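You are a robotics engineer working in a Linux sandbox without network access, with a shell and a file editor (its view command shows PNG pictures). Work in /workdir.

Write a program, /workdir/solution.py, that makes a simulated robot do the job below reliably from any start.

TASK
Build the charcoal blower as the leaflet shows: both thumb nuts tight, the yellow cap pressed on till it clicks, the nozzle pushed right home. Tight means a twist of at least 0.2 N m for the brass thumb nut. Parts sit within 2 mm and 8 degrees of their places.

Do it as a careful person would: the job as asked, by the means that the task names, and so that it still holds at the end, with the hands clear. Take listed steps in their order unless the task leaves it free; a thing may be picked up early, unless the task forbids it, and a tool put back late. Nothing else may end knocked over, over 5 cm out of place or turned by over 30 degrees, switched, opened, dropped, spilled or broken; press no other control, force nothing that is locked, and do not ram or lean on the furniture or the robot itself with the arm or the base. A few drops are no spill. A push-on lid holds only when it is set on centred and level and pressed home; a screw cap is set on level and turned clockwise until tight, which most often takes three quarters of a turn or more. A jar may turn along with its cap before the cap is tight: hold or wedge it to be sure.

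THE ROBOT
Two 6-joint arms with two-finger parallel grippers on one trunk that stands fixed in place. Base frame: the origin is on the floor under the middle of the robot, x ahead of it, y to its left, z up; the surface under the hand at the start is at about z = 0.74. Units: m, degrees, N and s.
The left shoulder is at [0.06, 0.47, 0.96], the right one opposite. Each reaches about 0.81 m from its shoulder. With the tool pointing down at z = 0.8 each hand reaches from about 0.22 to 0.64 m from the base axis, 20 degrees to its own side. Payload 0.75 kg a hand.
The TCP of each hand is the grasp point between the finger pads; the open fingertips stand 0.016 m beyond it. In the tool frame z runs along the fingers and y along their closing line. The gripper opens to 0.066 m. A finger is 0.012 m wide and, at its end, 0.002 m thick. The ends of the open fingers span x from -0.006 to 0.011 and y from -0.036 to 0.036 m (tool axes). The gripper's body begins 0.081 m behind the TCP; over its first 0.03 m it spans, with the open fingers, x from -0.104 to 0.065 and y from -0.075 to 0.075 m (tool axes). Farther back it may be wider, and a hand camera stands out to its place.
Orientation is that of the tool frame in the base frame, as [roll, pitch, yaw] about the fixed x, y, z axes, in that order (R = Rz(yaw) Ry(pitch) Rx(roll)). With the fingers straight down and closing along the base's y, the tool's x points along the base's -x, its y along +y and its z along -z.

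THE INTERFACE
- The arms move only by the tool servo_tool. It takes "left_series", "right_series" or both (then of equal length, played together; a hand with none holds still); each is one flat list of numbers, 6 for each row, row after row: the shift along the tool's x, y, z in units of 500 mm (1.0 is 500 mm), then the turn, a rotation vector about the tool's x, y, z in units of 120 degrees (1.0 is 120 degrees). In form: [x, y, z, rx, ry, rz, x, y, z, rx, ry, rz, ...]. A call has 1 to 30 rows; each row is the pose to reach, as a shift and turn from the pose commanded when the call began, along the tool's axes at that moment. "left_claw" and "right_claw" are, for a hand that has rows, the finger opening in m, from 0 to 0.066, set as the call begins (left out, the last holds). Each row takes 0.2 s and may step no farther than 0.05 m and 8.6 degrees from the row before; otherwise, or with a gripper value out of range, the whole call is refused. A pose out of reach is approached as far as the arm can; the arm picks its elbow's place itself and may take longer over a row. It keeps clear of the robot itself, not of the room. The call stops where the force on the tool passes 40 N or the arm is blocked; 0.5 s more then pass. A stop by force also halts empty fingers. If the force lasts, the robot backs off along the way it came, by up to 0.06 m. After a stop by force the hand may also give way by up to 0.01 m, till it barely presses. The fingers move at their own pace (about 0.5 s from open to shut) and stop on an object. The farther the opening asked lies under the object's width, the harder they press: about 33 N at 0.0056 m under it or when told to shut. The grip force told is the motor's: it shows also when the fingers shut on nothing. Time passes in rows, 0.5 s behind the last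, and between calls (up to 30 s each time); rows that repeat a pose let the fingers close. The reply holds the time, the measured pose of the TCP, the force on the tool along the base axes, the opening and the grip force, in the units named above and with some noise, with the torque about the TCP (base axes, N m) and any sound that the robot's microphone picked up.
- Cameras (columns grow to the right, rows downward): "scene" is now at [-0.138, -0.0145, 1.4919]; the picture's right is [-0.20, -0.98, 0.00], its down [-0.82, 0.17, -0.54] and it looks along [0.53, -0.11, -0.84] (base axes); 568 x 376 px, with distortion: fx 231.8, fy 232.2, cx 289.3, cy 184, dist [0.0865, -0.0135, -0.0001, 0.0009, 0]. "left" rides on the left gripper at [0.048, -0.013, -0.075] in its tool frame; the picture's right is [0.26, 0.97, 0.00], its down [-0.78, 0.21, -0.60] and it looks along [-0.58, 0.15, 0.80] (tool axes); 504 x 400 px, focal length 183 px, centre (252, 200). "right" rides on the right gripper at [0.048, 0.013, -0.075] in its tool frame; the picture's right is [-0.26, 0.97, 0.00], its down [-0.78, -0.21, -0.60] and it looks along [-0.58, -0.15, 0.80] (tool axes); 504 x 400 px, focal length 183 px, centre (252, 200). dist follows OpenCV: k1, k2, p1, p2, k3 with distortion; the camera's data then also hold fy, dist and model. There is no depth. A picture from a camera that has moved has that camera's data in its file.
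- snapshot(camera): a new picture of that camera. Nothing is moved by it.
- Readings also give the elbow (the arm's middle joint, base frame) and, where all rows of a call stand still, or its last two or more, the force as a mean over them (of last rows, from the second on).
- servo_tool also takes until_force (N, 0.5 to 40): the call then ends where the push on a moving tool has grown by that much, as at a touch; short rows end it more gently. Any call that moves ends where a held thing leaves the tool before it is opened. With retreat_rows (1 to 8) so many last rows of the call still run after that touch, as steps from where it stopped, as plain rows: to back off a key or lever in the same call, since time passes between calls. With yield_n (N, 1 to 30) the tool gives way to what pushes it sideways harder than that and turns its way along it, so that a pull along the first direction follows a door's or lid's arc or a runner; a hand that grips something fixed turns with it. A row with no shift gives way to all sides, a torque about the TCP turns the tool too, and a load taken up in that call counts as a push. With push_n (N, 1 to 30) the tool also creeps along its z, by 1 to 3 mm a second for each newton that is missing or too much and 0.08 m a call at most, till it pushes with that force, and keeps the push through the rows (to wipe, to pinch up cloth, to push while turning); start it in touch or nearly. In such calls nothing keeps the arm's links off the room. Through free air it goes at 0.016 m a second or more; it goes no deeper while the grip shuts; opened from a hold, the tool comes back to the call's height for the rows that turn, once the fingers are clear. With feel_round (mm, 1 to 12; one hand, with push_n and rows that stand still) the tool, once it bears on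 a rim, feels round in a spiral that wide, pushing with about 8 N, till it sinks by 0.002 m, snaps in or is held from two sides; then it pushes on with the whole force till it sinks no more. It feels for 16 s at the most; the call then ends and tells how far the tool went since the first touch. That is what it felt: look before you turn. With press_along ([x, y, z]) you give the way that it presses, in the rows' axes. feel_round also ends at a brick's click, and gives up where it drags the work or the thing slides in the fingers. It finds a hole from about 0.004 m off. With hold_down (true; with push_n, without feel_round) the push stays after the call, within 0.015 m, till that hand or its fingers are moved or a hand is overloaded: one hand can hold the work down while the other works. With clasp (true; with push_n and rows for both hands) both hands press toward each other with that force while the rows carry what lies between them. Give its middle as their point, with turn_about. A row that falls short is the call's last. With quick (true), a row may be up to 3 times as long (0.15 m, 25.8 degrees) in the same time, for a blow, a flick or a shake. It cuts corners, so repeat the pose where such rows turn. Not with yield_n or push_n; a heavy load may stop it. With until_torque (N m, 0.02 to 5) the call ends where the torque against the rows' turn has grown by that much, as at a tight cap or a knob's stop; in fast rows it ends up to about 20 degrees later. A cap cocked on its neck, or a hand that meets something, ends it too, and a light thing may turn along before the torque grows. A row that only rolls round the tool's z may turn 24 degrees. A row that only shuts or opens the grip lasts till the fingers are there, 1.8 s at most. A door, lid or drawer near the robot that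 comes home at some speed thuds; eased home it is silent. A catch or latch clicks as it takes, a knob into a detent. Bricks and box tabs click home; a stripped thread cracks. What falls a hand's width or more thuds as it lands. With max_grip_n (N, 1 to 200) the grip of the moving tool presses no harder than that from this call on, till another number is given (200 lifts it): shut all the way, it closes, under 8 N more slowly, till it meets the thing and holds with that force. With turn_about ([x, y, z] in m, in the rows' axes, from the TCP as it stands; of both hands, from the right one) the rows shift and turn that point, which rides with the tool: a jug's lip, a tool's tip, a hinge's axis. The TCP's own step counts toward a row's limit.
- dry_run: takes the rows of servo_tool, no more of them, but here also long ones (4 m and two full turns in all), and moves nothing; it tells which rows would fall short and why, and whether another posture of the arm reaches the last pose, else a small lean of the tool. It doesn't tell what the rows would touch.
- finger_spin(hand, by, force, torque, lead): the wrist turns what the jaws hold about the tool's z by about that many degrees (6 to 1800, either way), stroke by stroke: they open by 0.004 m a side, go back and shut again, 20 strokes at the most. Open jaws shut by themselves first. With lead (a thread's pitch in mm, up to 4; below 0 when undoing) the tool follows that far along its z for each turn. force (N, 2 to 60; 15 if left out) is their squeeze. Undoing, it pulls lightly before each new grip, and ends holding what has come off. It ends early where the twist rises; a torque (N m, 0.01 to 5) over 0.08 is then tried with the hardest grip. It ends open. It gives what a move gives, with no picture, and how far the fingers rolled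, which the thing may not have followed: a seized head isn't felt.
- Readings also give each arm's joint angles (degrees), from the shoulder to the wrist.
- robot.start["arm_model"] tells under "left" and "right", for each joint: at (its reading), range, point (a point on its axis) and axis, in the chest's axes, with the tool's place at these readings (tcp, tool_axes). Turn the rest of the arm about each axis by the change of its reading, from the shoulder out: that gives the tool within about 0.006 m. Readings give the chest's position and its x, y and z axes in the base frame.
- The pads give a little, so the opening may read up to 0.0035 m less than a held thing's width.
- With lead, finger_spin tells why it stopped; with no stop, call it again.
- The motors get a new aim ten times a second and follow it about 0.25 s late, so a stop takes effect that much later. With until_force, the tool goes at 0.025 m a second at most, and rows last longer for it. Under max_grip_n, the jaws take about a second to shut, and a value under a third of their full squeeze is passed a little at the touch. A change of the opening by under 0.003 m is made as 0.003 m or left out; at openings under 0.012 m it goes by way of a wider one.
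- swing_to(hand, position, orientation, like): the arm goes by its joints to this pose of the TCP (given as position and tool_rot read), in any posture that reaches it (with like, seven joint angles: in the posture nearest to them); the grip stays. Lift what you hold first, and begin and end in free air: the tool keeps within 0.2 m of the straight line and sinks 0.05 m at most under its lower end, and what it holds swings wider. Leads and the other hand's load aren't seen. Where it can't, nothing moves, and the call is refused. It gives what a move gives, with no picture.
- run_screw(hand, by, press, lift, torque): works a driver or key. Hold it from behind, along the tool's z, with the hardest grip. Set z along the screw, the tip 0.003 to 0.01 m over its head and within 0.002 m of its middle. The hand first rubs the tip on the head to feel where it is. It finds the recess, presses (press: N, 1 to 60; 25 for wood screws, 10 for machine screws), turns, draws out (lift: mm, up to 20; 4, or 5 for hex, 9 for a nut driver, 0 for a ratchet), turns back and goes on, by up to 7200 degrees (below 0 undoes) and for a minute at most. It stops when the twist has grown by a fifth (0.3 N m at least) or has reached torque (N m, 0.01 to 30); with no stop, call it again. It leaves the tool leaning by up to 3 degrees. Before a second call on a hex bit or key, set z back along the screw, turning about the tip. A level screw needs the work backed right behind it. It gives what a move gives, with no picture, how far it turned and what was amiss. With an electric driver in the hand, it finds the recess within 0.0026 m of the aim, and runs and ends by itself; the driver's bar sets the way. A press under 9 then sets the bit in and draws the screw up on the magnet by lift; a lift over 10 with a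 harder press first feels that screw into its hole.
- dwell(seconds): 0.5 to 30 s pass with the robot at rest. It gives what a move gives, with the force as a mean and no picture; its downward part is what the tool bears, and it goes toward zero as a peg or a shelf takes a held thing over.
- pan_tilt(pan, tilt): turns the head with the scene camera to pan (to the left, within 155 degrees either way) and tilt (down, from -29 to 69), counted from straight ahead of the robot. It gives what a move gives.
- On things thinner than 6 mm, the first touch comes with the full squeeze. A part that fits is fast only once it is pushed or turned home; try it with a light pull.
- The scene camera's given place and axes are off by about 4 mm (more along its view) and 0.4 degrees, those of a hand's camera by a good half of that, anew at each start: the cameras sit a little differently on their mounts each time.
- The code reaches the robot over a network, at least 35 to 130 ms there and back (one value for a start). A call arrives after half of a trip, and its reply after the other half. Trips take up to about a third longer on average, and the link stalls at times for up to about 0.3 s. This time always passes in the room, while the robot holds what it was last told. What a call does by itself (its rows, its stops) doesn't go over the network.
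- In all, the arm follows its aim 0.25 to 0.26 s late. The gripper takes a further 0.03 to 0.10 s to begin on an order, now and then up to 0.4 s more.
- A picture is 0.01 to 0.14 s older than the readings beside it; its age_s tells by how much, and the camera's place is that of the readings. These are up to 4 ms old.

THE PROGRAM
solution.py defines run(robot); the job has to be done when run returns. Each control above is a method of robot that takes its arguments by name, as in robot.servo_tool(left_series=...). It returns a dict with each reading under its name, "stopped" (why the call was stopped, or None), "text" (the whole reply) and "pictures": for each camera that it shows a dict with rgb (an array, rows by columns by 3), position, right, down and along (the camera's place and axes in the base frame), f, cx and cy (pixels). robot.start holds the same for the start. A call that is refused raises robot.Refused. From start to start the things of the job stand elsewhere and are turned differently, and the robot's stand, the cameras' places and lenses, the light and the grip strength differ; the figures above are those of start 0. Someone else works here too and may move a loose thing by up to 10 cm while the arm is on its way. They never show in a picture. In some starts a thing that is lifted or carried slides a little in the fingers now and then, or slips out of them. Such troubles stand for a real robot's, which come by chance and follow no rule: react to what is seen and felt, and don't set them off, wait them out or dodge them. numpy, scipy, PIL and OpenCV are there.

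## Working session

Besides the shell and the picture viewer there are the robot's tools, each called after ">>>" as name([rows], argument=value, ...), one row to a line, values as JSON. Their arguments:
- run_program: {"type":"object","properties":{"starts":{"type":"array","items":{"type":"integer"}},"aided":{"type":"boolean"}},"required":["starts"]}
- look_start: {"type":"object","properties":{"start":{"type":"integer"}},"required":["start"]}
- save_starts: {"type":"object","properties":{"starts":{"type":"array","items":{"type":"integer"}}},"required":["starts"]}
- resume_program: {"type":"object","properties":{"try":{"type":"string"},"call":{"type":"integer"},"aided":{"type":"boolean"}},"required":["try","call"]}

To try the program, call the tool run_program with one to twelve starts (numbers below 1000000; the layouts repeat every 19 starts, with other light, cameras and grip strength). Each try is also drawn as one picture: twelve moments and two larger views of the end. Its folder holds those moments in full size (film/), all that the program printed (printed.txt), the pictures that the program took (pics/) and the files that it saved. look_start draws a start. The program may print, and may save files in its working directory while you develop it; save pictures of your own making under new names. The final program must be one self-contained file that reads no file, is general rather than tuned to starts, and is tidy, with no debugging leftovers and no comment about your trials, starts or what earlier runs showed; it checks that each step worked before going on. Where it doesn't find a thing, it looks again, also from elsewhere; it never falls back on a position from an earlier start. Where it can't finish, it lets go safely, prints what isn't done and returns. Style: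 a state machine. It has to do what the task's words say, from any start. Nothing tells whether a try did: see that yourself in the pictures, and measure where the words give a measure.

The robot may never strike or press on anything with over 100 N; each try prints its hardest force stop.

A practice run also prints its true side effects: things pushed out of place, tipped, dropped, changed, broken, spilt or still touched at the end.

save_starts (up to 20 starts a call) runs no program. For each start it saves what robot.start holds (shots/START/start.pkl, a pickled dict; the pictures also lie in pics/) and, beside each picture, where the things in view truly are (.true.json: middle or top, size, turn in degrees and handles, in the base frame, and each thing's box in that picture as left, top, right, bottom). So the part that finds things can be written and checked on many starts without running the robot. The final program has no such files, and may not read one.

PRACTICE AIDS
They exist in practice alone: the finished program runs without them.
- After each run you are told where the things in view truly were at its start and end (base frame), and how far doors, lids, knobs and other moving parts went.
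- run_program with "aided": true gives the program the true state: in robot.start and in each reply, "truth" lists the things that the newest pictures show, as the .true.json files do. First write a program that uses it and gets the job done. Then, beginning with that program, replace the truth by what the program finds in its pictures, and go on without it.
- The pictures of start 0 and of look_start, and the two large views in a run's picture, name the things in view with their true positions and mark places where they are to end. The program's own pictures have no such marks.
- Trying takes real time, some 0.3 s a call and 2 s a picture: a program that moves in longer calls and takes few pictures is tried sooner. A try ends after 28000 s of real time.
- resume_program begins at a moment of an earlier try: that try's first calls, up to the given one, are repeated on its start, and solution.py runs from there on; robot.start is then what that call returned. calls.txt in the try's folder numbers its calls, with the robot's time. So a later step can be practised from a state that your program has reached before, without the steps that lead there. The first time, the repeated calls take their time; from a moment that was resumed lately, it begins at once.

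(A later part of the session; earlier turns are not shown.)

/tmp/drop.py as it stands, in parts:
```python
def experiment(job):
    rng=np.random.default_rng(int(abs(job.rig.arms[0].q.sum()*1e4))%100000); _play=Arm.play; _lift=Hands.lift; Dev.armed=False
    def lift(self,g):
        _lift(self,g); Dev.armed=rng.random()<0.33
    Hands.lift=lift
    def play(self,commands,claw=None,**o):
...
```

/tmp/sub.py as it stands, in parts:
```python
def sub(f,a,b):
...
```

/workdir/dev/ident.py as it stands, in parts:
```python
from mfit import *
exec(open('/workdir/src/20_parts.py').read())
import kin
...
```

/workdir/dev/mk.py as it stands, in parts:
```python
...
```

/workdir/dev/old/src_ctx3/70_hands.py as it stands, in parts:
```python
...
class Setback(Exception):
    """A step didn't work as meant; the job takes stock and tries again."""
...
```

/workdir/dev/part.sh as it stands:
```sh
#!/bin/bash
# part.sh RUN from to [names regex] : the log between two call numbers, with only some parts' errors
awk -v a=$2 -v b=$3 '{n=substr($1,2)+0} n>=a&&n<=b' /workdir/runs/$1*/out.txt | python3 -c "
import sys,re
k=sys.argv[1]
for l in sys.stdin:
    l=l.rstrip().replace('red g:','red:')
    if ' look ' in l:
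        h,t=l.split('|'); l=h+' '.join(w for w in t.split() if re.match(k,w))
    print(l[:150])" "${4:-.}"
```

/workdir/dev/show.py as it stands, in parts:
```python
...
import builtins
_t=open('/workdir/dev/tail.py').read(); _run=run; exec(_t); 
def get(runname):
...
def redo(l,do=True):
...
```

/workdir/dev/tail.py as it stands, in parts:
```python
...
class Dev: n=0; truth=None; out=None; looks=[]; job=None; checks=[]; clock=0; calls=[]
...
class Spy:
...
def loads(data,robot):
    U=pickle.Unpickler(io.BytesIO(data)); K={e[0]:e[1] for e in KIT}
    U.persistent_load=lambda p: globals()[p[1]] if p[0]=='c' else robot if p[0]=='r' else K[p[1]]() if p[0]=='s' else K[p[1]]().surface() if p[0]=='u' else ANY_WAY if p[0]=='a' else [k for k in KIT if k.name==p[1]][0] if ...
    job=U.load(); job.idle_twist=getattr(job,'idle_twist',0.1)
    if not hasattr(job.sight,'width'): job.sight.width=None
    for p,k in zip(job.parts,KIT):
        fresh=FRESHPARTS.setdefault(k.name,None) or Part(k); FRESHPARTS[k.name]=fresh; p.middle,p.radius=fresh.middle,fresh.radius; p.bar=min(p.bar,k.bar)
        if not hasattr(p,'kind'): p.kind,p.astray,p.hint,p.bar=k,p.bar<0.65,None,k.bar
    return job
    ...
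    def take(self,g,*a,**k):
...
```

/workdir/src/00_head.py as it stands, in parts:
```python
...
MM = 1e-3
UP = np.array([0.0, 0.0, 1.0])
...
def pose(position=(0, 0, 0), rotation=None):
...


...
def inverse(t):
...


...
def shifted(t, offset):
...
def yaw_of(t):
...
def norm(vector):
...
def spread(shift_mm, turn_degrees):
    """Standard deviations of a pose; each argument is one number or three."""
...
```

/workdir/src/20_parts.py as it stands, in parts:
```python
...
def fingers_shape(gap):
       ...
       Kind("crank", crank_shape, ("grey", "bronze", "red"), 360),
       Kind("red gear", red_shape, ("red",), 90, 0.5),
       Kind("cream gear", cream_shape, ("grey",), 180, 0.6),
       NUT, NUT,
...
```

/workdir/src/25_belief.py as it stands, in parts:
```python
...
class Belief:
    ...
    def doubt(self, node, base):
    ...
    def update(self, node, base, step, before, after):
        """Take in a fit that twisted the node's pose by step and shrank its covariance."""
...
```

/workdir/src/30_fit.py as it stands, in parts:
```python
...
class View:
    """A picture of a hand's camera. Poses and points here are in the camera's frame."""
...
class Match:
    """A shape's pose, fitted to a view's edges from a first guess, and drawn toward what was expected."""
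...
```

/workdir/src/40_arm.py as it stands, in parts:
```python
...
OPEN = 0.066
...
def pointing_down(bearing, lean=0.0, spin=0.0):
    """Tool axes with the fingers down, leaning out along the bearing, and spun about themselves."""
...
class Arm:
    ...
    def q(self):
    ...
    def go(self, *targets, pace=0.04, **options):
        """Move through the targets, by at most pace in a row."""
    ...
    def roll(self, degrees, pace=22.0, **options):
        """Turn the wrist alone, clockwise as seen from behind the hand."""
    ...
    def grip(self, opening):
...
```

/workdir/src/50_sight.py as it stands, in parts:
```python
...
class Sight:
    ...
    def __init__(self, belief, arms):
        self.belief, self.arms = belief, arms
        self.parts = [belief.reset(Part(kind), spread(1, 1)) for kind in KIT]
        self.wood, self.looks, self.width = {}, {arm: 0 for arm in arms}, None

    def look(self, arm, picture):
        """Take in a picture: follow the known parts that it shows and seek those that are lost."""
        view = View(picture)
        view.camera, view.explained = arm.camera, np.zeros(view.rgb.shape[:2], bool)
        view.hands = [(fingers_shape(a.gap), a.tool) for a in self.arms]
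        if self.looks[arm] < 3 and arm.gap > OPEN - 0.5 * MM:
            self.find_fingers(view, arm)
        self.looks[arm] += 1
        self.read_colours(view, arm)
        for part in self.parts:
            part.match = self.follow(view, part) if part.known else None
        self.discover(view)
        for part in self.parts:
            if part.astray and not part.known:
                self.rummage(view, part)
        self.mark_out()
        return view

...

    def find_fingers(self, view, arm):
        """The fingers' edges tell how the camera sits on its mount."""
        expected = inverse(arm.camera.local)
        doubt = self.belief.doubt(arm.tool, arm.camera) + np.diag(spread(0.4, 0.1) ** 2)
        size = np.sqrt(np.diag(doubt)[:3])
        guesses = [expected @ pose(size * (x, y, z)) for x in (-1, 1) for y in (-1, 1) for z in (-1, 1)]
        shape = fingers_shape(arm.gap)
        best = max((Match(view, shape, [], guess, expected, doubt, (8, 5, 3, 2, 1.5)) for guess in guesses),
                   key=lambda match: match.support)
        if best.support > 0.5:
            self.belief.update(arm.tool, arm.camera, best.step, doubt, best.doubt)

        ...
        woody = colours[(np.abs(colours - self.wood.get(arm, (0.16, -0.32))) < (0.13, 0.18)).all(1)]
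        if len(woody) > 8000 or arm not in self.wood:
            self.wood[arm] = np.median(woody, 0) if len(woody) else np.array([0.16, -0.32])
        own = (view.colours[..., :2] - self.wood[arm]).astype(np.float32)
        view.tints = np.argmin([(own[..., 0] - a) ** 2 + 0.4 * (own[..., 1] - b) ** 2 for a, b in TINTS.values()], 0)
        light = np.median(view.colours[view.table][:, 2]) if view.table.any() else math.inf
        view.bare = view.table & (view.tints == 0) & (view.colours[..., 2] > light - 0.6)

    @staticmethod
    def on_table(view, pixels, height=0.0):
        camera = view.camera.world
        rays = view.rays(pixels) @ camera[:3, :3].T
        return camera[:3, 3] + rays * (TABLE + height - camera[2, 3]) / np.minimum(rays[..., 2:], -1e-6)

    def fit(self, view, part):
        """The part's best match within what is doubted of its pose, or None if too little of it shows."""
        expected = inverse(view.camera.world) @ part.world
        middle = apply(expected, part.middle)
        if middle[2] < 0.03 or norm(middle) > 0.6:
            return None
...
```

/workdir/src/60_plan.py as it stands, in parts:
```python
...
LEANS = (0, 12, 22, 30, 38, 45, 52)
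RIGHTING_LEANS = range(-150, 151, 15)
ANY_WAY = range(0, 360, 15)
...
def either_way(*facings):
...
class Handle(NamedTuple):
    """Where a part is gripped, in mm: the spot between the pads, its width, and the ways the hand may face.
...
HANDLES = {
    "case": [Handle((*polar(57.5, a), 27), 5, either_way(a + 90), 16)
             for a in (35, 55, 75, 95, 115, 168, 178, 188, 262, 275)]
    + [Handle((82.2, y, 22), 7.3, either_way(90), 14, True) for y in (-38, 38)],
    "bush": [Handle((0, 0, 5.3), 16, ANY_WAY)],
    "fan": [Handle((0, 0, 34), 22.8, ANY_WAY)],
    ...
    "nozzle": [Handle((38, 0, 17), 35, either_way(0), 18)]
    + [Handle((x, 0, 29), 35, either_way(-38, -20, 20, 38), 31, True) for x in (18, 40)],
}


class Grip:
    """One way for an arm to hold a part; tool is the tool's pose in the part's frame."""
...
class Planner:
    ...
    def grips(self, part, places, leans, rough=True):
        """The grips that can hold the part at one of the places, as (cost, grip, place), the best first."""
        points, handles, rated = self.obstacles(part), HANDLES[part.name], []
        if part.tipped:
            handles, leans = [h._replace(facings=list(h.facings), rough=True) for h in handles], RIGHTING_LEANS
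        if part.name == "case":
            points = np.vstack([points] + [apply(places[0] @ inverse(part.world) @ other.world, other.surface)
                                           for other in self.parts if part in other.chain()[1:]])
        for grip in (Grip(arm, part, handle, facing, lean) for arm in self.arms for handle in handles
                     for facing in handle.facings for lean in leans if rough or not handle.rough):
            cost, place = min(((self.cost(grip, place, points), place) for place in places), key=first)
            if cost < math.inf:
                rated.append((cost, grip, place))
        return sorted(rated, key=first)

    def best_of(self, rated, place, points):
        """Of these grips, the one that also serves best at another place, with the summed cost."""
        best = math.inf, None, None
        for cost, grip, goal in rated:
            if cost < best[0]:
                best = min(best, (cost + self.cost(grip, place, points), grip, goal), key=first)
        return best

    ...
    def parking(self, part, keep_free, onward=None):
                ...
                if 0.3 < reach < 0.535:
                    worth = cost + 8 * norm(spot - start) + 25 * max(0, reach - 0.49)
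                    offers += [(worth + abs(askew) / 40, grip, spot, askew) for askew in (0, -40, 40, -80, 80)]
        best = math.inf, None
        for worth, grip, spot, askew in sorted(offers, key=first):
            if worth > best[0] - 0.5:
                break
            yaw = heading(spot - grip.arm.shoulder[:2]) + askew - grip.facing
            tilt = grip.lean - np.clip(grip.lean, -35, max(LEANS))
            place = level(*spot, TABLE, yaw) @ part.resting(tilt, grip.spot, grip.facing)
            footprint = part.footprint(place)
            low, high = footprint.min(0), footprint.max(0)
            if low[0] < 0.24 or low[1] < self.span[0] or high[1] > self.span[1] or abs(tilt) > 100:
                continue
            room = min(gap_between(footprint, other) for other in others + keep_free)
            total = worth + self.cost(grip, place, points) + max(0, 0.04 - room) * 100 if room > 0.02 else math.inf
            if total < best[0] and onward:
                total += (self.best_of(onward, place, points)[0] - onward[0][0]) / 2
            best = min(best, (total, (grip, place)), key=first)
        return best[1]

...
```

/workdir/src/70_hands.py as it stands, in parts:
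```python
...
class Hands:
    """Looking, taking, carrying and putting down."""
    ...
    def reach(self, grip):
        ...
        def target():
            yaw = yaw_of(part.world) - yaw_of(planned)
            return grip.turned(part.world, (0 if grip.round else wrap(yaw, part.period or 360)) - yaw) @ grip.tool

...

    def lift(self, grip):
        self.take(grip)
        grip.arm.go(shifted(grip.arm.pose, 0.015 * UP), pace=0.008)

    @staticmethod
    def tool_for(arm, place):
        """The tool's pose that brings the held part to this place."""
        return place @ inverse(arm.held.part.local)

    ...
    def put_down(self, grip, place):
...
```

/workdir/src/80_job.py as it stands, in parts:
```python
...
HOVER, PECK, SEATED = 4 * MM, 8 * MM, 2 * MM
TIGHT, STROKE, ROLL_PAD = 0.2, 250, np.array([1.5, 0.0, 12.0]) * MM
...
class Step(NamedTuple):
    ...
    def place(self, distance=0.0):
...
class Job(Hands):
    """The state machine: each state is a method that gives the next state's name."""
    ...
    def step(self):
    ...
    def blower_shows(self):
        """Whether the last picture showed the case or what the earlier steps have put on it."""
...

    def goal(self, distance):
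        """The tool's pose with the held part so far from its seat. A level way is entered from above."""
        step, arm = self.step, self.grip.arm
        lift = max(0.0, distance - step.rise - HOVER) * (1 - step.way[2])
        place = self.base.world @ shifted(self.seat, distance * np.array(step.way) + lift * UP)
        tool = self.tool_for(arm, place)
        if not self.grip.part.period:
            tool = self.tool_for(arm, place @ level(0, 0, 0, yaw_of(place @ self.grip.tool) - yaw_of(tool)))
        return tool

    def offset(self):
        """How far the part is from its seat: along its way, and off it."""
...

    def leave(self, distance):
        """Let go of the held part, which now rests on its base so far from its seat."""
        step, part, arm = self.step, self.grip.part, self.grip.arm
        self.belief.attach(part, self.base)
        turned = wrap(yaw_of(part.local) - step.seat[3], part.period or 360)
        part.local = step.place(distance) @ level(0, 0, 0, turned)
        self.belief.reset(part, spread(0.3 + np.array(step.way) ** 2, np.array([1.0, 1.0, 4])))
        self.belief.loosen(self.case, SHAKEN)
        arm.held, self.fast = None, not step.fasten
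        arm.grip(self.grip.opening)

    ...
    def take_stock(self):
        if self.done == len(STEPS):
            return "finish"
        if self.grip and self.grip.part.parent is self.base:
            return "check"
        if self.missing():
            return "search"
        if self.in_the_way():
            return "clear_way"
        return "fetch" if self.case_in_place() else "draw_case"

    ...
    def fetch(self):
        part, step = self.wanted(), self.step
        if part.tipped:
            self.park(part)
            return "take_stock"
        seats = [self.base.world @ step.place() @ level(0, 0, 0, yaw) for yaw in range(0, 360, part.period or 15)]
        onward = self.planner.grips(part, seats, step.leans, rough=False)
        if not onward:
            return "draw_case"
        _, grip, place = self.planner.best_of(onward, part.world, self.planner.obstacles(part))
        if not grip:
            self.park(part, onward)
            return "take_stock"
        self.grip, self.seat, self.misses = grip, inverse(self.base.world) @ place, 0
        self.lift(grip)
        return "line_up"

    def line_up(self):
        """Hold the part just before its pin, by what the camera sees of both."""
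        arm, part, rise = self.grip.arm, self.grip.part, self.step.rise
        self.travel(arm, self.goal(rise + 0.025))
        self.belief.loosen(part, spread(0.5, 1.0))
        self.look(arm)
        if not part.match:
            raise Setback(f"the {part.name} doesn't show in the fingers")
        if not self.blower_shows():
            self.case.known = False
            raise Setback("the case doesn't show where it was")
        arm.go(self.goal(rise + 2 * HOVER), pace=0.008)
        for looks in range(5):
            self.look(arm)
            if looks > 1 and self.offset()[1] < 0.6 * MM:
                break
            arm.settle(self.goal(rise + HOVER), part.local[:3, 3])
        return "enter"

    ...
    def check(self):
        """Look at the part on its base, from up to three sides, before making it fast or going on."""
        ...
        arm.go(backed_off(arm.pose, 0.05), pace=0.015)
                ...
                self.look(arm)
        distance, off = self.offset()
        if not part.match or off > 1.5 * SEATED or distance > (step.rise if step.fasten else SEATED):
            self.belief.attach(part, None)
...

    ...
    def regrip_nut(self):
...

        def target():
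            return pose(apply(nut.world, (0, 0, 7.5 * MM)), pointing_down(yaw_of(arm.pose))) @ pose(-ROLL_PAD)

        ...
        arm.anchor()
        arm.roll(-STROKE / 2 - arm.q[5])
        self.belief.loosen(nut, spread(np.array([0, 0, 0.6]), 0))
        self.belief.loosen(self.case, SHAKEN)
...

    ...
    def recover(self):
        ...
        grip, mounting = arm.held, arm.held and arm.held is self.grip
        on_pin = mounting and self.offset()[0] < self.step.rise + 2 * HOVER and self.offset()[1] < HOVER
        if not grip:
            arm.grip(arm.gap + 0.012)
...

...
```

```bash
cd /workdir/dev; cat > t_mount2.py <<'E'
from show import *
from multiprocessing import Pool
import time
def one(d):
    L=get(d)['looks']; out=[]
    for side in('left','right'):
        ls=[l for l in L if l['side']==side][:4]
        job,arm,pic,_=redo(ls[0],False); pl=inverse(arm.camera.local); doubt=job.belief.doubt(arm.tool,arm.camera)+np.diag(spread(0.4,0.1)**2); size=np.sqrt(np.diag(doubt)[:3])
        o=side[0]
        for l in ls:
            job,arm,pic,_=redo(l,False); v=View(pic); sh=fingers_shape(arm.gap)
            m=max((Match(v,sh,[],pl@pose(size*(x,y,z)),pl,doubt,(8,5,3,2,1.5)) for x in(-1,1) for y in(-1,1) for z in(-1,1)),key=lambda m:m.support)
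            t=time.time()
            ms=[Match(v,sh,[],pl@pose(size*(x,y,z)),pl,doubt,(4,3,2,1.5)) for x in(-1.5,0,1.5) for y in(-1.5,0,1.5) for z in(-2.4,-.8,.8,2.4)]
            b=max(ms,key=lambda m:m.support); t=time.time()-t
            o+=f" {m.support:.2f}/{b.support:.2f}({sum(norm(x.place[:3,3]-b.place[:3,3])<0.001 for x in ms)})"+('!' if norm(m.place[:3,3]-b.place[:3,3])>0.0012 else '')
        out.append(o)
    return d[-3:]+' '+' | '.join(out)+f' {t:.1f}s'
ds=[d.split('/')[-1] for r in sys.argv[1:] for d in sorted(glob.glob(f'/workdir/runs/{r}*'))]
for s in Pool(2).imap(one,ds): print(s)
E
time python3 t_mount2.py 044 045 047
```

```text
137 l 0.88/0.88(5) 0.94/0.94(7) 0.95/0.95(6) 0.94/0.95(7) | r 0.95/0.95(6) 0.94/0.94(8) 0.96/0.96(6) 0.96/0.96(11) 0.2s
138 l 0.91/0.91(5) 0.93/0.93(4) 0.93/0.93(4) 0.94/0.94(6) | r 0.89/0.89(7) 0.92/0.92(7) 0.91/0.91(8) 0.93/0.93(7) 0.2s
139 l 0.90/0.90(11) 0.87/0.87(10) 0.88/0.89(13) 0.93/0.93(12) | r 0.95/0.95(5) 0.95/0.95(5) 0.95/0.95(5) 0.93/0.93(5) 0.2s
140 l 0.91/0.91(5) 0.95/0.95(9) 0.95/0.95(4) 0.95/0.95(9) | r 0.93/0.92(6) 0.94/0.94(12) 0.91/0.91(9) 0.93/0.94(9) 0.2s
141 l 0.90/0.90(8) 0.89/0.89(11) 0.91/0.91(10) 0.89/0.89(8) | r 0.94/0.94(6) 0.95/0.95(7) 0.94/0.94(7) 0.96/0.96(7) 0.2s
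142 l 0.92/0.92(8) 0.94/0.94(5) 0.94/0.94(3) 0.95/0.95(8) | r 0.95/0.95(6) 0.96/0.96(10) 0.92/0.92(9) 0.96/0.96(6) 0.2s
143 l 0.92/0.92(6) 0.96/0.96(7) 0.96/0.96(6) 0.94/0.94(7) | r 0.94/0.94(5) 0.89/0.89(4) 0.95/0.95(6) 0.96/0.96(6) 0.2s
144 l 0.90/0.90(7) 0.90/0.90(5) 0.91/0.91(11) 0.92/0.92(11) | r 0.86/0.86(8) 0.92/0.92(8) 0.91/0.91(8) 0.88/0.88(8) 0.2s
145 l 0.89/0.89(9) 0.95/0.95(9) 0.89/0.89(7) 0.95/0.95(10) | r 0.90/0.90(4) 0.95/0.95(5) 0.95/0.95(5) 0.93/0.93(5) 0.2s
146 l 0.91/0.91(5) 0.96/0.96(8) 0.95/0.95(6) 0.94/0.94(6) | r 0.89/0.89(5) 0.89/0.90(7) 0.88/0.88(6) 0.94/0.94(6) 0.2s
147 l 0.87/0.87(5) 0.92/0.92(7) 0.88/0.88(7) 0.91/0.91(6) | r 0.92/0.92(8) 0.93/0.93(8) 0.88/0.88(8) 0.92/0.92(8) 0.2s
148 l 0.91/0.92(9) 0.93/0.93(7) 0.95/0.95(5) 0.94/0.94(8) | r 0.95/0.96(10) 0.97/0.97(11) 0.94/0.94(11) 0.96/0.96(11) 0.2s
149 l 0.90/0.90(10) 0.91/0.91(12) 0.96/0.96(11) 0.94/0.94(10) | r 0.94/0.94(5) 0.96/0.96(7) 0.93/0.93(5) 0.93/0.93(5) 0.2s
150 l 0.91/0.91(10) 0.96/0.96(11) 0.95/0.95(12) 0.93/0.93(10) | r 0.91/0.91(9) 0.92/0.92(13) 0.93/0.93(12) 0.94/0.94(10) 0.2s
151 l 0.88/0.88(10) 0.89/0.90(11) 0.89/0.89(9) 0.92/0.92(9) | r 0.92/0.92(6) 0.96/0.96(12) 0.95/0.96(12) 0.95/0.95(11) 0.2s
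152 l 0.91/0.91(7) 0.96/0.96(6) 0.95/0.95(7) 0.96/0.96(6) | r 0.94/0.94(9) 0.95/0.95(11) 0.94/0.94(11) 0.95/0.95(13) 0.2s
153 l 0.91/0.91(7) 0.93/0.93(8) 0.94/0.94(7) 0.95/0.95(9) | r 0.94/0.94(5) 0.95/0.95(8) 0.95/0.95(6) 0.95/0.95(7) 0.2s
154 l 0.89/0.89(7) 0.93/0.93(7) 0.91/0.91(8) 0.95/0.95(8) | r 0.93/0.93(9) 0.95/0.95(14) 0.95/0.95(13) 0.91/0.91(11) 0.2s
155 l 0.89/0.89(5) 0.94/0.94(5) 0.93/0.93(8) 0.92/0.92(6) | r 0.94/0.94(5) 0.96/0.96(7) 0.95/0.95(9) 0.94/0.95(11) 0.2s
156 l 0.92/0.92(4) 0.94/0.94(9) 0.93/0.93(6) 0.91/0.91(9) | r 0.89/0.89(5) 0.93/0.93(8) 0.93/0.93(5) 0.92/0.92(5) 0.2s
157 l 0.92/0.92(6) 0.94/0.94(5) 0.94/0.94(10) 0.96/0.96(10) | r 0.93/0.93(7) 0.95/0.95(6) 0.94/0.94(7) 0.94/0.94(9) 0.2s
158 l 0.88/0.88(8) 0.91/0.91(14) 0.88/0.88(9) 0.93/0.93(10) | r 0.87/0.87(4) 0.88/0.88(8) 0.85/0.86(5) 0.88/0.88(7) 0.2s
159 l 0.92/0.92(11) 0.93/0.93(9) 0.92/0.92(8) 0.94/0.94(11) | r 0.94/0.94(5) 0.97/0.96(12) 0.95/0.95(11) 0.95/0.95(5) 0.2s
160 l 0.94/0.94(13) 0.96/0.96(10) 0.93/0.93(10) 0.96/0.96(13) | r 0.94/0.94(4) 0.96/0.96(7) 0.93/0.93(5) 0.96/0.96(5) 0.2s
161 l 0.90/0.90(10) 0.96/0.96(13) 0.93/0.93(12) 0.94/0.94(8) | r 0.95/0.95(8) 0.95/0.96(9) 0.95/0.95(8) 0.95/0.95(8) 0.2s
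162 l 0.88/0.88(5) 0.96/0.96(11) 0.95/0.95(6) 0.93/0.93(8) | r 0.94/0.94(8) 0.95/0.95(9) 0.96/0.96(9) 0.95/0.95(9) 0.2s
163 l 0.88/0.88(8) 0.90/0.90(8) 0.85/0.85(10) 0.91/0.91(8) | r 0.95/0.95(4) 0.96/0.96(3) 0.95/0.95(3) 0.95/0.95(3) 0.2s
164 l 0.90/0.90(9) 0.94/0.94(15) 0.96/0.96(13) 0.95/0.94(13) | r 0.93/0.93(7) 0.97/0.97(8) 0.94/0.94(7) 0.95/0.95(7) 0.2s
165 l 0.92/0.92(6) 0.94/0.94(10) 0.92/0.92(9) 0.95/0.95(5) | r 0.95/0.95(5) 0.94/0.94(9) 0.95/0.95(8) 0.94/0.94(6) 0.2s
166 l 0.92/0.92(8) 0.91/0.91(11) 0.95/0.95(8) 0.96/0.96(7) | r 0.89/0.89(8) 0.94/0.94(20) 0.88/0.88(9) 0.92/0.92(14) 0.2s
167 l 0.92/0.92(4) 0.94/0.94(5) 0.94/0.94(4) 0.93/0.93(5) | r 0.92/0.93(6) 0.95/0.95(6) 0.94/0.94(5) 0.94/0.94(8) 0.2s
168 l 0.92/0.92(7) 0.96/0.96(7) 0.94/0.94(8) 0.96/0.96(6) | r 0.93/0.93(8) 0.96/0.96(10) 0.92/0.92(9) 0.91/0.92(9) 0.2s
169 l 0.91/0.91(6) 0.95/0.95(7) 0.96/0.96(8) 0.94/0.94(7) | r 0.89/0.68(2)! 0.92/0.91(4) 0.92/0.92(2) 0.85/0.85(1) 0.2s
170 l 0.91/0.91(8) 0.96/0.96(9) 0.95/0.95(10) 0.96/0.96(10) | r 0.89/0.89(6) 0.87/0.88(8) 0.92/0.92(8) 0.92/0.92(8) 0.2s
171 l 0.69/0.91(2)! 0.72/0.96(4)! 0.72/0.94(3)! 0.70/0.96(4)! | r 0.90/0.90(7) 0.94/0.94(10) 0.91/0.91(8) 0.95/0.95(10) 0.2s
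172 l 0.90/0.90(5) 0.94/0.94(7) 0.94/0.94(7) 0.94/0.94(6) | r 0.93/0.93(9) 0.93/0.93(7) 0.92/0.92(9) 0.92/0.92(7) 0.2s
real	0m53.341s
user	1m44.371s
sys	0m0.835s
```

```bash
cd /workdir; cp -r src dev/old/src_ctx7; cat /tmp/sub.py; PYTHONPATH=/tmp python3 - <<'E'
from sub import *
f='src/50_sight.py'
sub(f,"""        self.wood, self.looks, self.width = {}, {arm: 0 for arm in arms}, None
""","""        self.wood, self.width = {}, None
        self.finger_bars = {arm: [0.82, 0.8, 0.75, 0.6] for arm in arms}
""")
sub(f,"""        if self.looks[arm] < 3 and arm.gap > OPEN - 0.5 * MM:
            self.find_fingers(view, arm)
        self.looks[arm] += 1
""","""        if self.finger_bars[arm] and arm.gap > OPEN - 0.5 * MM:
            self.find_fingers(view, arm, self.finger_bars[arm].pop(0))
""")
sub(f,"def find_fingers(self, view, arm):","def find_fingers(self, view, arm, bar):")
sub(f,"""        guesses = [expected @ pose(size * (x, y, z)) for x in (-1, 1) for y in (-1, 1) for z in (-1, 1)]
""","""        guesses = [expected @ pose(size * (x, y, z)) for x in range(-2, 3) for y in range(-2, 3) for z in range(-3, 4)]
""")
sub(f,"(8, 5, 3, 2, 1.5)) for guess in guesses),","(4, 3, 2, 1.5)) for guess in guesses),")
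sub(f,"        if best.support > 0.5:\n            self.belief.update(arm.tool","        if best.support > bar:\n            self.belief.update(arm.tool")
f='src/80_job.py'
sub(f,"""        if self.grip and self.grip.part.parent is self.base:
""","""        if self.case.known and self.grip and self.grip.part.parent is self.base:
""")
sub(f,"""        self.lift(grip)
        return "line_up"
""","""        self.take(grip)
        if step.fasten and self.on_pin(-PECK / 2):
            self.leave(self.offset()[0])
            return "check"
        self.lift(grip.arm)
        return "line_up"
""")
sub(f,"""    def leave(self, distance):""","""    def on_pin(self, leeway):
        distance, off = self.offset()
        return distance < self.step.rise + leeway and off < HOVER

    def leave(self, distance):""")
sub(f,"""        on_pin = mounting and self.offset()[0] < self.step.rise + 2 * HOVER and self.offset()[1] < HOVER
""","""        on_pin = mounting and self.on_pin(2 * HOVER)
""")
sub(f,"""        if not self.blower_shows():
            self.case.known = False
            raise Setback("the case doesn't show where it was")
        arm.go(""","""        self.confirm_blower()
        arm.go(""")
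sub(f,"""    def goal(self, distance):""","""    def confirm_blower(self):
        if not self.blower_shows():
            self.case.known = False
            raise Setback("the case doesn't show where it was")

    def goal(self, distance):""")
sub(f,"""        distance, off = self.offset()
        if not part.match or off""","""        self.confirm_blower()
        distance, off = self.offset()
        if not part.match or off""")
sub(f,"""        arm.roll(-STROKE / 2 - arm.q[5])
""","""        if arm.roll(-STROKE / 2 - arm.q[5], until_torque=0.3):
            raise Setback("a finger has caught on something")
""")
sub(f,"(0, 0, 7.5 * MM)), pointing_down(yaw_of","(0, 0, 8.2 * MM)), pointing_down(yaw_of")
f='src/70_hands.py'
sub(f,"""    def lift(self, grip):
        self.take(grip)
        grip.arm.go(shifted(grip.arm.pose, 0.015 * UP), pace=0.008)
""","""    @staticmethod
    def lift(arm):
        arm.go(shifted(arm.pose, 0.015 * UP), pace=0.008)
""")
sub(f,"""        self.lift(grip)
        self.put_down(grip, place)""","""        self.take(grip)
        self.lift(grip.arm)
        self.put_down(grip, place)""")
f='dev/tail.py'
sub(f,"    if not hasattr(job.sight,'width')","    if not hasattr(job.sight,'finger_bars'): job.sight.finger_bars={a:[0.82,0.8,0.75,0.6][n:] for a,n in job.sight.looks.items()}\n    if not hasattr(job.sight,'width')")
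f='/tmp/drop.py'
sub(f,"""    def lift(self,g):
        _lift(self,g); Dev.armed=rng.random()<0.33
    Hands.lift=lift""","""    def lift(arm):
        _lift(arm); Dev.armed=rng.random()<0.33
    Hands.lift=staticmethod(lift)""")
E
cp /tmp/drop.py /tmp/sub.py dev/; grep -n "lift" src/*.py | head -20; bash dev/part.sh 047_start170 640 720 'red' | cut -c1-200 | head -60
```

```text
def sub(f,a,b):
    f='/workdir/'+f; s=open(f).read(); assert s.count(a)==1,(f,a,s.count(a)); open(f,'w').write(s.replace(a,b))
def between(f,a,b,new):
    f='/workdir/'+f; s=open(f).read(); i=s.index(a); j=s.index(b,i) if b else len(s); open(f,'w').write(s[:i]+new+s[j:])
src/40_arm.py:27:    bend, lift = (math.degrees(math.acos(np.clip(c, -1, 1))) for c in (
src/40_arm.py:31:    shoulder = math.degrees(math.atan2(norm(wrist[:2]), wrist[2])) - lift - crook
src/70_hands.py:84:    def lift(arm):
src/70_hands.py:117:        self.lift(grip.arm)
src/80_job.py:112:        lift = max(0.0, distance - step.rise - HOVER) * (1 - step.way[2])
src/80_job.py:113:        place = self.base.world @ shifted(self.seat, distance * np.array(step.way) + lift * UP)
src/80_job.py:232:        self.lift(grip.arm)
[640]  look 136 r 
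[641]   off [-0. -0.  0.] yaw -0.1 tilt 0.3
[641] == check t=990
[643]  look 137 r 
[643]   off [0.  0.  0.3] yaw -0.4 tilt 0.6
[643] == take_stock t=992
[643] == fetch t=992
[643] take red gear right lean 0 askew -7  [ 0.42 -0.19]
[645]  look 138 r red:4,4,-0,0d
[648]  look 139 r red:4,3,-0,0d
[651]   gap 15.5 of 16.2
[652] servo_tool stopped in row 3 (right hand): the held thing left the tool; the commanded pose is now the measured one
[652] >> Setback in fetch: the red gear has slipped in the fingers.
[652] == recover t=1006
[655]  look 140 r +red gear red:5,3,-0,-0d
[655] == take_stock t=1009
[655] == fetch t=1009
[655] take red gear right lean 0 askew 84  [ 0.42 -0.19]
[657]  look 141 r red:4,4,-0,-0d
[660]  look 142 r red:4,3,-0,-0d
[663]   gap 15.5 of 16.2
[664] == line_up t=1024
[665] DROP red gear height 114
[667] >> Setback in line_up: the red gear has slipped in the fingers.
[667]   off [ 1.5  1.3 56.1] yaw 0.4 tilt 0.5
[667] == recover t=1029
[670]  look 143 r 
[670] == take_stock t=1032
[670] == search t=1032
[674]  look 144 l 
[676]  look 145 l 
[678]  look 146 l 
[680]  look 147 l +red gear red:3,-15,0,-39d,t180
[680] == take_stock t=1062
[680] == fetch t=1062
[680] take red gear right lean 0 askew 87  [ 0.43 -0.12]
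[684]  look 148 r red:4,3,14,-27d,t180
[684] >> Setback in fetch: the red gear lies elsewhere.
[684] == recover t=1072
[687]  look 149 r red:4,3,14,-27d,t180
[687] == take_stock t=1078
[687] == fetch t=1078
[687] take red gear right lean 0 askew 8  [ 0.43 -0.1 ]
[689]  look 150 r red:4,4,13,-27d,t180
[693]  look 151 r red:4,4,12,-27d,t180
[696] >> Setback in fetch: the fingers missed the red gear.
[696] == recover t=1093
[699]  look 152 r 
[699] == take_stock t=1096
[699] == search t=1096
[701]  look 153 r 
[703]  look 154 r 
[705]  look 155 r 
[707]  look 156 r 
[709]  look 157 r 
[711]  look 158 r 
[713]  look 159 r 
[715]  look 160 r 
[717]  look 161 r Traceback (most recent call last):
  File "<stdin>", line 75, in <module>
  File "/tmp/sub.py", line 2, in sub
    f='/workdir/'+f; s=open(f).read(); assert s.count(a)==1,(f,a,s.count(a)); open(f,'w').write(s.replace(a,b))
                       ~~~~^^^
FileNotFoundError: [Errno 2] No such file or directory: '/workdir//tmp/drop.py'
```

```bash
cd /workdir; PYTHONPATH=/tmp python3 - <<'E'
from sub import *
sub('dev/drop.py',"""    def lift(self,g):
        _lift(self,g); Dev.armed=rng.random()<0.33
    Hands.lift=lift""","""    def lift(arm):
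        _lift(arm); Dev.armed=rng.random()<0.33
    Hands.lift=staticmethod(lift)""")
E
cp dev/drop.py /tmp/drop.py; cd dev; python3 show.py 047_start170 148 149 150 151 f=red_gear r=80 w=360 c=4; cd ..; grep -h -o "[a-z]*:[-0-9,d]*,t[0-9]*" runs/04[0-9]*/out.txt runs/03[5-9]*/out.txt | sed 's/:.*,t/ /' | awk '$2>15{print $1, int(($2+10)/20)*20}' | sort | uniq -c
```

```text
148 red gear:s0.54,c0.99,h1.00,u2.9 nut:s0.79,c0.91,h0.99,u0.3
149 red gear:s0.49,c0.99,h1.00,u0.7 nut:s0.76,c0.77,h0.99,u0.2
150 red gear:s0.52,c0.99,h0.99,u1.1 nut:s0.78,c0.77,h0.99,u0.9
151 red gear:s0.54,c0.98,h0.95,u1.6 nut:s0.68,c0.89,h1.00,u0.9
      3 bush 100
     10 bush 180
      2 bush 20
     62 cap 100
      4 cap 180
      1 cap 80
      2 crank 20
     21 g 180
     58 nut 100
     15 nut 120
      1 nut 160
    112 nut 180
      4 nut 20
     19 nut 40
      2 nut 60
      1 nut 80
      9 plate 20
```

View /workdir/viz/a.png

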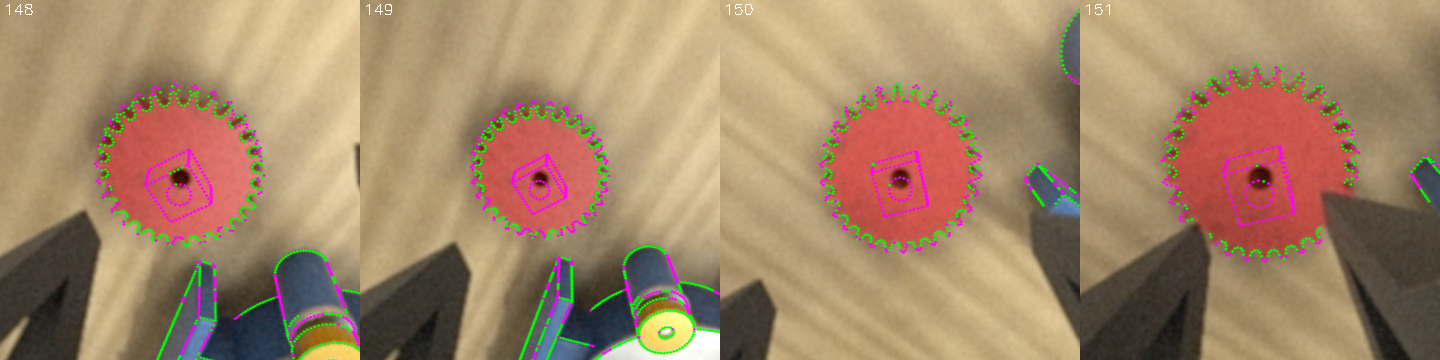

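```bash
cd /workdir; PYTHONPATH=/tmp python3 - <<'E'
from sub import *
f='src/20_parts.py'
sub(f,"""("red",), 90, 0.5),""","""("red",), 90, 0.5, (180,)),""")
sub(f,"""("grey",), 180, 0.6),""","""("grey",), 180, 0.6, (180,)),""")
f='src/60_plan.py'
sub(f,"""    + [Handle((x, 0, 29), 35, either_way(-38, -20, 20, 38), 31, True) for x in (18, 40)],
}
""","""    + [Handle((x, 0, 29), 35, either_way(-38, -20, 20, 38), 31, True) for x in (18, 40)],
}
RIGHTING_HANDLES = {**HANDLES, "cream gear": [Handle((0, 0, 4.4), 51.7, ANY_WAY)],
                    "red gear": [Handle((0, 0, 4.4), 60, ANY_WAY)]}
""")
sub(f,"""            handles, leans = [h._replace(facings=list(h.facings), rough=True) for h in handles], RIGHTING_LEANS
""","""            handles = [h._replace(facings=list(h.facings), rough=True) for h in RIGHTING_HANDLES[part.name]]
            leans = RIGHTING_LEANS
""")
sub('dev/tail.py',"p.middle,p.radius=fresh.middle,fresh.radius;","p.middle,p.radius=fresh.middle,fresh.radius;")
E
cat /tmp/x.py; cat > /tmp/x.py <<'E'
def experiment(job):
    d=job.done; _a=Job.advance
    def advance(self):
        _a(self)
        if self.done>d or Dev.n>STOP: self.state=None
    Job.advance=advance; globals()['STOP']=Dev.n+200
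E
python3 dev/mk.py 047_start170 667 -x /tmp/x.py
```

```text
def experiment(job):
    while job.state and job.done<4 and Dev.n<900:
        Dev.checks.append((Dev.n,job.state,dumps(job))); say('==',job.state,f't={Dev.clock:.0f}')
        job.advance()
    job.state='finish'
667 recover
```

>>> resume_program(try="047_start170", call=667, aided=true)

```text
start 170: the program ran to its end; ended at 1472 s after 213 calls; force stops 0; side effects: none; picture: runs/048_start170/film.png
truly, at the start (base frame, m): bronze bush middle [0.545, -0.389, 0.745], turned 66.0 degrees; fan wheel middle [0.505, 0.241, 0.761], turned -65.0 degrees; blower side plate middle [0.709, 0.245, 0.765], turned 73.0 degrees; cream double gear middle [0.586, -0.281, 0.75], turned 91.0 degrees; red crank gear middle [0.413, -0.194, 0.75], turned -59.0 degrees; blower crank middle [0.415, 0.007, 0.761], turned 81.0 degrees; blower nozzle middle [0.532, -0.215, 0.757], turned -179.0 degrees; brass thumb nut middle [0.447, 0.143, 0.747], turned -107.0 degrees; brass thumb nut middle [0.463, -0.077, 0.747], turned 32.0 degrees; yellow crank cap middle [0.313, -0.032, 0.747], turned -158.0 degrees; blue blower case middle [0.587, -0.045, 0.77], turned -90.0 degrees
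truly, at the end (base frame, m): fan wheel middle [0.305, -0.017, 0.776], turned -120.0 degrees; blower side plate middle [0.301, -0.026, 0.805], turned -85.0 degrees; cream double gear middle [0.303, 0.017, 0.797], turned 95.0 degrees; red crank gear middle [0.297, -0.294, 0.75], turned 1.0 degrees; blower crank middle [0.377, 0.137, 0.762], turned 114.0 degrees; blower nozzle middle [0.532, -0.215, 0.757], turned -179.0 degrees; brass thumb nut middle [0.243, 0.018, 0.791], turned -72.0 degrees; brass thumb nut middle [0.349, -0.075, 0.791], turned -21.0 degrees; yellow crank cap middle [0.305, 0.095, 0.747], turned -155.0 degrees; blue faucet lever middle [0.478, 0.502, 0.746], turned -140.0 degrees; blue gland nut middle [0.46, 0.59, 0.748], turned -90.0 degrees; brass spindle middle [0.57, 0.51, 0.766], turned -90.0 degrees; blue blower case middle [0.315, -0.041, 0.77], turned -84.0 degrees; black seat ring middle [0.55, 0.58, 0.745], turned -90.0 degrees
```

```bash
cd /workdir; bash dev/part.sh 048_start170 667 900 'red' | grep -v "look [0-9]* [lr] *$" | cut -c1-170 | head -90
```

```text
[667] == recover t=0
[670] == take_stock t=1032
[670] == search t=1032
[680]  look 4 l +red gear red:4,-15,0,25d,t180
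[680] == take_stock t=1063
[680] == fetch t=1063
[680] take red gear right lean 0 askew 62  [ 0.43 -0.12]
[684]  look 5 r red:4,4,21,13d,t180
[684] >> Setback in fetch: the red gear lies elsewhere.
[684] == recover t=1072
[687]  look 6 r red:3,4,21,13d,t180
[687] == take_stock t=1076
[687] == fetch t=1076
[687] take red gear right lean -135 askew -117 rough [ 0.43 -0.1 ]
[689]  look 7 r red:4,4,21,13d,t180
[695]  look 8 r red:4,4,21,13d,t180
[698]   gap 58.6 of 60.0
[701]  look 9 r red:11,11,34,9d,t100
[706]  look 10 r +red gear red:3,3,21,13d,t180
[706] == take_stock t=1111
[706] == fetch t=1111
[706] take red gear right lean -120 askew -34 rough [ 0.34 -0.21]
[708]  look 11 r red:3,3,21,14d,t180
[714]  look 12 r red:3,3,21,14d,t180
[717]   gap 58.6 of 60.0
[721]  look 13 r red:11,12,37,-8d,t84
[726]  look 14 r +red gear red:3,3,21,-13d,t180
[726] == take_stock t=1149
[726] == fetch t=1149
[726] take red gear right lean -120 askew -94 rough [ 0.33 -0.21]
[728]  look 15 r -red gear 
[728] >> Setback in fetch: the red gear doesn't show where it was.
[728] == recover t=1160
[731]  look 16 r +red gear red:3,3,21,-39d,t180
[731] == take_stock t=1165
[731] == fetch t=1165
[731] take red gear right lean -120 askew -120 rough [ 0.33 -0.21]
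[733]  look 17 r red:3,4,21,-1d,t180
[733] >> Setback in fetch: the red gear lies elsewhere.
[733] == recover t=1174
[736]  look 18 r red:3,4,21,-1d,t180
[736] == take_stock t=1178
[736] == fetch t=1178
[736] take red gear right lean -120 askew -112 rough [ 0.33 -0.21]
[738]  look 19 r red:2,3,21,-0d,t180
[741]  look 20 r red:2,3,21,-0d,t180
[744]   gap 58.6 of 60.0
[748]  look 21 r red:11,10,41,-12d,t85
[753]  look 22 r +red gear red:3,3,21,-39d,t180
[753] == take_stock t=1213
[753] == fetch t=1213
[753] take red gear right lean -120 askew -57 rough [ 0.34 -0.21]
[755]  look 23 r red:3,3,21,-39d,t180
[758]  look 24 r red:3,3,21,-39d,t180
[761]   gap 58.6 of 60.0
[765]  look 25 r red:11,12,42,28d,t84
[770]  look 26 r +red gear red:3,3,21,39d,t180
[770] == take_stock t=1248
[770] == fetch t=1248
[770] take red gear right lean -120 askew -60 rough [ 0.34 -0.21]
[772]  look 27 r red:4,2,21,1d,t180
[772] >> Setback in fetch: the red gear lies elsewhere.
[772] == recover t=1259
[775]  look 28 r red:4,3,21,0d,t180
[775] == take_stock t=1263
[775] == fetch t=1263
[775] take red gear right lean -120 askew -113 rough [ 0.34 -0.21]
[777]  look 29 r red:3,2,21,1d,t180
[781]  look 30 r red:3,3,21,0d,t180
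[785]   gap 58.7 of 60.0
[788]  look 31 r red:12,11,32,39d,t83
[793]  look 32 r +red gear red:4,3,21,39d,t180
[793] == take_stock t=1297
[793] == fetch t=1297
[793] take red gear right lean 135 askew 8 rough [ 0.33 -0.22]
[795]  look 33 r red:3,3,21,39d,t180
[800]  look 34 r red:3,3,21,39d,t180
[805]   gap 58.4 of 60.0
[808]  look 35 r red:-4,10,33,40d,t83
[813]  look 36 r +red gear red:3,3,21,14d,t180
[813] == take_stock t=1331
[813] == fetch t=1331
[813] take red gear right lean -120 askew -19 rough [ 0.42 -0.31]
[816]  look 37 r red:3,5,21,1d,t180
[819]  look 38 r red:3,5,21,0d,t180
[823]   gap 58.4 of 60.0
[825] >> Setback in fetch: the red gear has slipped in the fingers.
[825] == recover t=1364
[828]  look 39 r +red gear red:3,3,21,13d,t180
[828] == take_stock t=1367
```

```bash
cd /workdir; PYTHONPATH=/tmp python3 - <<'E'
from sub import *
f='src/60_plan.py'
sub(f,"""            handles = [h._replace(facings=list(h.facings), rough=True) for h in RIGHTING_HANDLES[part.name]]
            leans = RIGHTING_LEANS
""","""            handles, leans = [handle._replace(rough=True) for handle in RIGHTING_HANDLES[part.name]], RIGHTING_LEANS
""")
sub(f,"""        best = math.inf, None
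        for worth, grip, spot, askew""","""        best = math.inf, None
        steepest, most_tilt = ((-50, 65), 72) if part.radius > 0.02 else ((-35, max(LEANS)), 100)
        for worth, grip, spot, askew""")
sub(f,"np.clip(grip.lean, -35, max(LEANS))","np.clip(grip.lean, *steepest)")
sub(f,"abs(tilt) > 100","abs(tilt) > most_tilt")
sub('src/70_hands.py',"yaw = yaw_of(part.world) - yaw_of(planned)","yaw = yaw_of(inverse(planned) @ part.world)")
E
python3 dev/mk.py 047_start170 667 -x /tmp/x.py; bash dev/part.sh 047_start168 700 900 'cap' | grep -v "look [0-9]* [lr] *$" | grep -v "== \(take_stock\|fetch\|recover\)" | cut -c1-170 | head -50; cat dev/t_att.py
```

```text
667 recover
[707]   off [ 0.1  0.1 14.5] yaw -0.2 tilt 0.1
[707] == enter t=1063
[709]   off [-0.1  0.6  3.5] yaw 0.0 tilt 0.5
[709] == slide_on t=1067
[712]   off [ 0. -0.  0.] yaw -0.0 tilt 0.2
[712] == check t=1073
[714]   off [0.  0.  0.1] yaw 0.9 tilt 0.1
[714] take cap left lean -75 askew 67 rough [0.31 0.14]
[718]  look 155 l cap:-5,-5,16,t90
[718] >> Setback in fetch: the cap lies elsewhere.
[721]  look 156 l cap:-5,-5,16,t90
[721] take cap left lean -45 askew -99 rough [0.3  0.14]
[723]  look 157 l cap:7,-2,16,t90
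[723] >> Setback in fetch: the cap lies elsewhere.
[726]  look 158 l cap:8,-2,16,t90
[726] take cap left lean -75 askew 67 rough [0.31 0.14]
[728]  look 159 l cap:-5,-5,16,t90
[728] >> Setback in fetch: the cap lies elsewhere.
[731] take cap left lean -30 askew -114 rough [0.3  0.14]
[734]  look 161 l cap:-5,-5,16,t90
[738]  look 162 l cap:8,-3,16,t90
[738] >> Setback in fetch: the cap lies elsewhere.
[741]  look 163 l cap:8,-3,16,t90
[741] take cap left lean -90 askew 82 rough [0.31 0.14]
[743]  look 164 l cap:-4,-5,16,t90
[743] >> Setback in fetch: the cap lies elsewhere.
[746] take cap left lean -45 askew -99 rough [0.3  0.14]
[748]  look 166 l cap:8,-2,16,t90
[748] >> Setback in fetch: the cap lies elsewhere.
[751]  look 167 l cap:8,-2,16,t90
[751] take cap left lean -90 askew 52 rough [0.31 0.14]
[753]  look 168 l cap:-4,-5,16,t90
[753] >> Setback in fetch: the cap lies elsewhere.
[756] take cap left lean -30 askew -113 rough [0.3  0.14]
[759]  look 170 l cap:7,-2,16,t90
[759] >> Setback in fetch: the cap lies elsewhere.
[762]  look 171 l cap:8,-2,16,t90
[762] take cap left lean -105 askew 67 rough [0.31 0.14]
[764]  look 172 l cap:8,-2,16,t90
[769]  look 173 l cap:8,-2,16,t90
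[772]   gap 20.9 of 22.2
[775]  look 174 l cap:7,-9,13,t70
[780]  look 175 l +cap cap:7,-9,12,t90
[780] take cap left lean -75 askew 12 rough [0.32 0.23]
[782]  look 176 l cap:-1,1,12,t90
[782] >> Setback in fetch: the cap lies elsewhere.
[785] take cap left lean 60 askew -4 rough [0.31 0.24]
[787]  look 178 l cap:7,-9,12,t90
[787] >> Setback in fetch: the cap lies elsewhere.
[790]  look 179 l cap:7,-8,12,t90
"""t_att.py RUN part looks : scores of each attitude"""
from show import *
a=sys.argv[1:]; L=get(a[0])['looks']
for i in map(int,a[2:]):
    job,arm,pic,v=redo(L[i]); S=job.sight
    ps=[p for p in job.named(a[1]) if p.lying and p.match]
    if not ps: print(i,'none'); continue
    p=min(ps,key=lambda p:norm(p.centre-arm.pose[:3,3])); e=errs(job,[p],L[i]['truth']); c=p.centre; o=[]; d=norm(p.match.place[:3,3]); t0=tilt_of(p.world)
    for m in S.lay(v,p,c,4,(0,)+p.kind.tipped):
        w=v.camera.world@m.place; ex=m.outline.extent
        o.append((m.support*(ex+10)-0.5*ex,f't{tilt_of(w):.0f}/{heading(w[:3,2]):.0f}:s{m.support:.2f},e{ex:.0f}'))
    print(i,f'd{d:.2f} now t{t0:.0f}',e.split(',')[-1],*[f'{s}={k:.0f}' for k,s in sorted(o,reverse=True)[:4]])
```

>>> resume_program(try="047_start170", call=667, aided=true)

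```text
start 170: the program ran to its end; ended at 1146 s after 63 calls; force stops 0; side effects: none; picture: runs/049_start170/film.png
truly, at the start (base frame, m): bronze bush middle [0.545, -0.389, 0.745], turned 66.0 degrees; fan wheel middle [0.505, 0.241, 0.761], turned -65.0 degrees; blower side plate middle [0.709, 0.245, 0.765], turned 73.0 degrees; cream double gear middle [0.586, -0.281, 0.75], turned 91.0 degrees; red crank gear middle [0.413, -0.194, 0.75], turned -59.0 degrees; blower crank middle [0.415, 0.007, 0.761], turned 81.0 degrees; blower nozzle middle [0.532, -0.215, 0.757], turned -179.0 degrees; brass thumb nut middle [0.447, 0.143, 0.747], turned -107.0 degrees; brass thumb nut middle [0.463, -0.077, 0.747], turned 32.0 degrees; yellow crank cap middle [0.313, -0.032, 0.747], turned -158.0 degrees; blue blower case middle [0.587, -0.045, 0.77], turned -90.0 degrees
truly, at the end (base frame, m): fan wheel middle [0.305, -0.017, 0.776], turned -120.0 degrees; blower side plate middle [0.301, -0.026, 0.805], turned -85.0 degrees; cream double gear middle [0.303, 0.017, 0.797], turned 95.0 degrees; red crank gear middle [0.337, -0.001, 0.809], turned -85.0 degrees; blower crank middle [0.377, 0.137, 0.762], turned 114.0 degrees; blower nozzle middle [0.532, -0.215, 0.757], turned -179.0 degrees; brass thumb nut middle [0.243, 0.018, 0.791], turned -72.0 degrees; brass thumb nut middle [0.349, -0.075, 0.791], turned -21.0 degrees; yellow crank cap middle [0.305, 0.095, 0.747], turned -155.0 degrees; blue blower case middle [0.315, -0.041, 0.77], turned -84.0 degrees; blue faucet lever middle [0.478, 0.502, 0.746], turned -140.0 degrees; blue gland nut middle [0.46, 0.59, 0.748], turned -90.0 degrees; brass spindle middle [0.57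, 0.51, 0.766], turned -90.0 degrees; black seat ring middle [0.55, 0.58, 0.745], turned -90.0 degrees
```

```bash
cd /workdir; bash dev/part.sh 049_start170 667 900 'red' | grep -v "look [0-9]* [lr] *$" | grep -v "== \(take_stock\|fetch\|recover\)" | cut -c1-170 | head -50
```

```text
[670] == search t=1032
[674]  look 1 l +red gear red:4,4,21,14d,t180
[674] take red gear right lean 135 askew 64 rough [ 0.43 -0.1 ]
[678]  look 2 r red:3,4,21,13d,t180
[681]  look 3 r red:3,4,21,13d,t180
[684]   gap 58.7 of 60.0
[688]  look 4 r red:8,-5,29,-35d,t70
[693]  look 5 r +red gear red:3,4,-0,39d
[693] take red gear right lean 0 askew 29  [ 0.4  -0.24]
[695]  look 6 r red:4,3,-0,0d
[695] >> Setback in fetch: the red gear lies elsewhere.
[698] take red gear right lean 0 askew 80  [ 0.4  -0.24]
[700]  look 8 r red:4,4,-0,0d
[704]  look 9 r red:4,4,-0,0d
[707]   gap 15.5 of 16.2
[708] == line_up t=1114
[711]  look 10 r red:4,4,-0,0d,t1
[713]  look 11 r red:4,4,-0,-0d
[719]  look 12 r red:4,4,-0,0d
[720]  look 13 r red:4,4,-0,0d
[720]   off [ 0.3  0.  36. ] yaw -0.2 tilt 0.2
[720] == enter t=1130
[722]  look 14 r red:4,4,0,0d
[722]   off [-0.1 -0.1 24.6] yaw 0.1 tilt 0.1
[722] == slide_on t=1135
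[727]  look 15 r red:4,5,-0,0d
[728]   off [ 0. -0. -0.] yaw -0.1 tilt 0.2
[728] == check t=1144
[730]  look 16 r red:4,4,1,0d
[730]   off [-0.  -0.1 -0. ] yaw 0.0 tilt 0.7
[730] done real 96 sim 1146 looks 17
```

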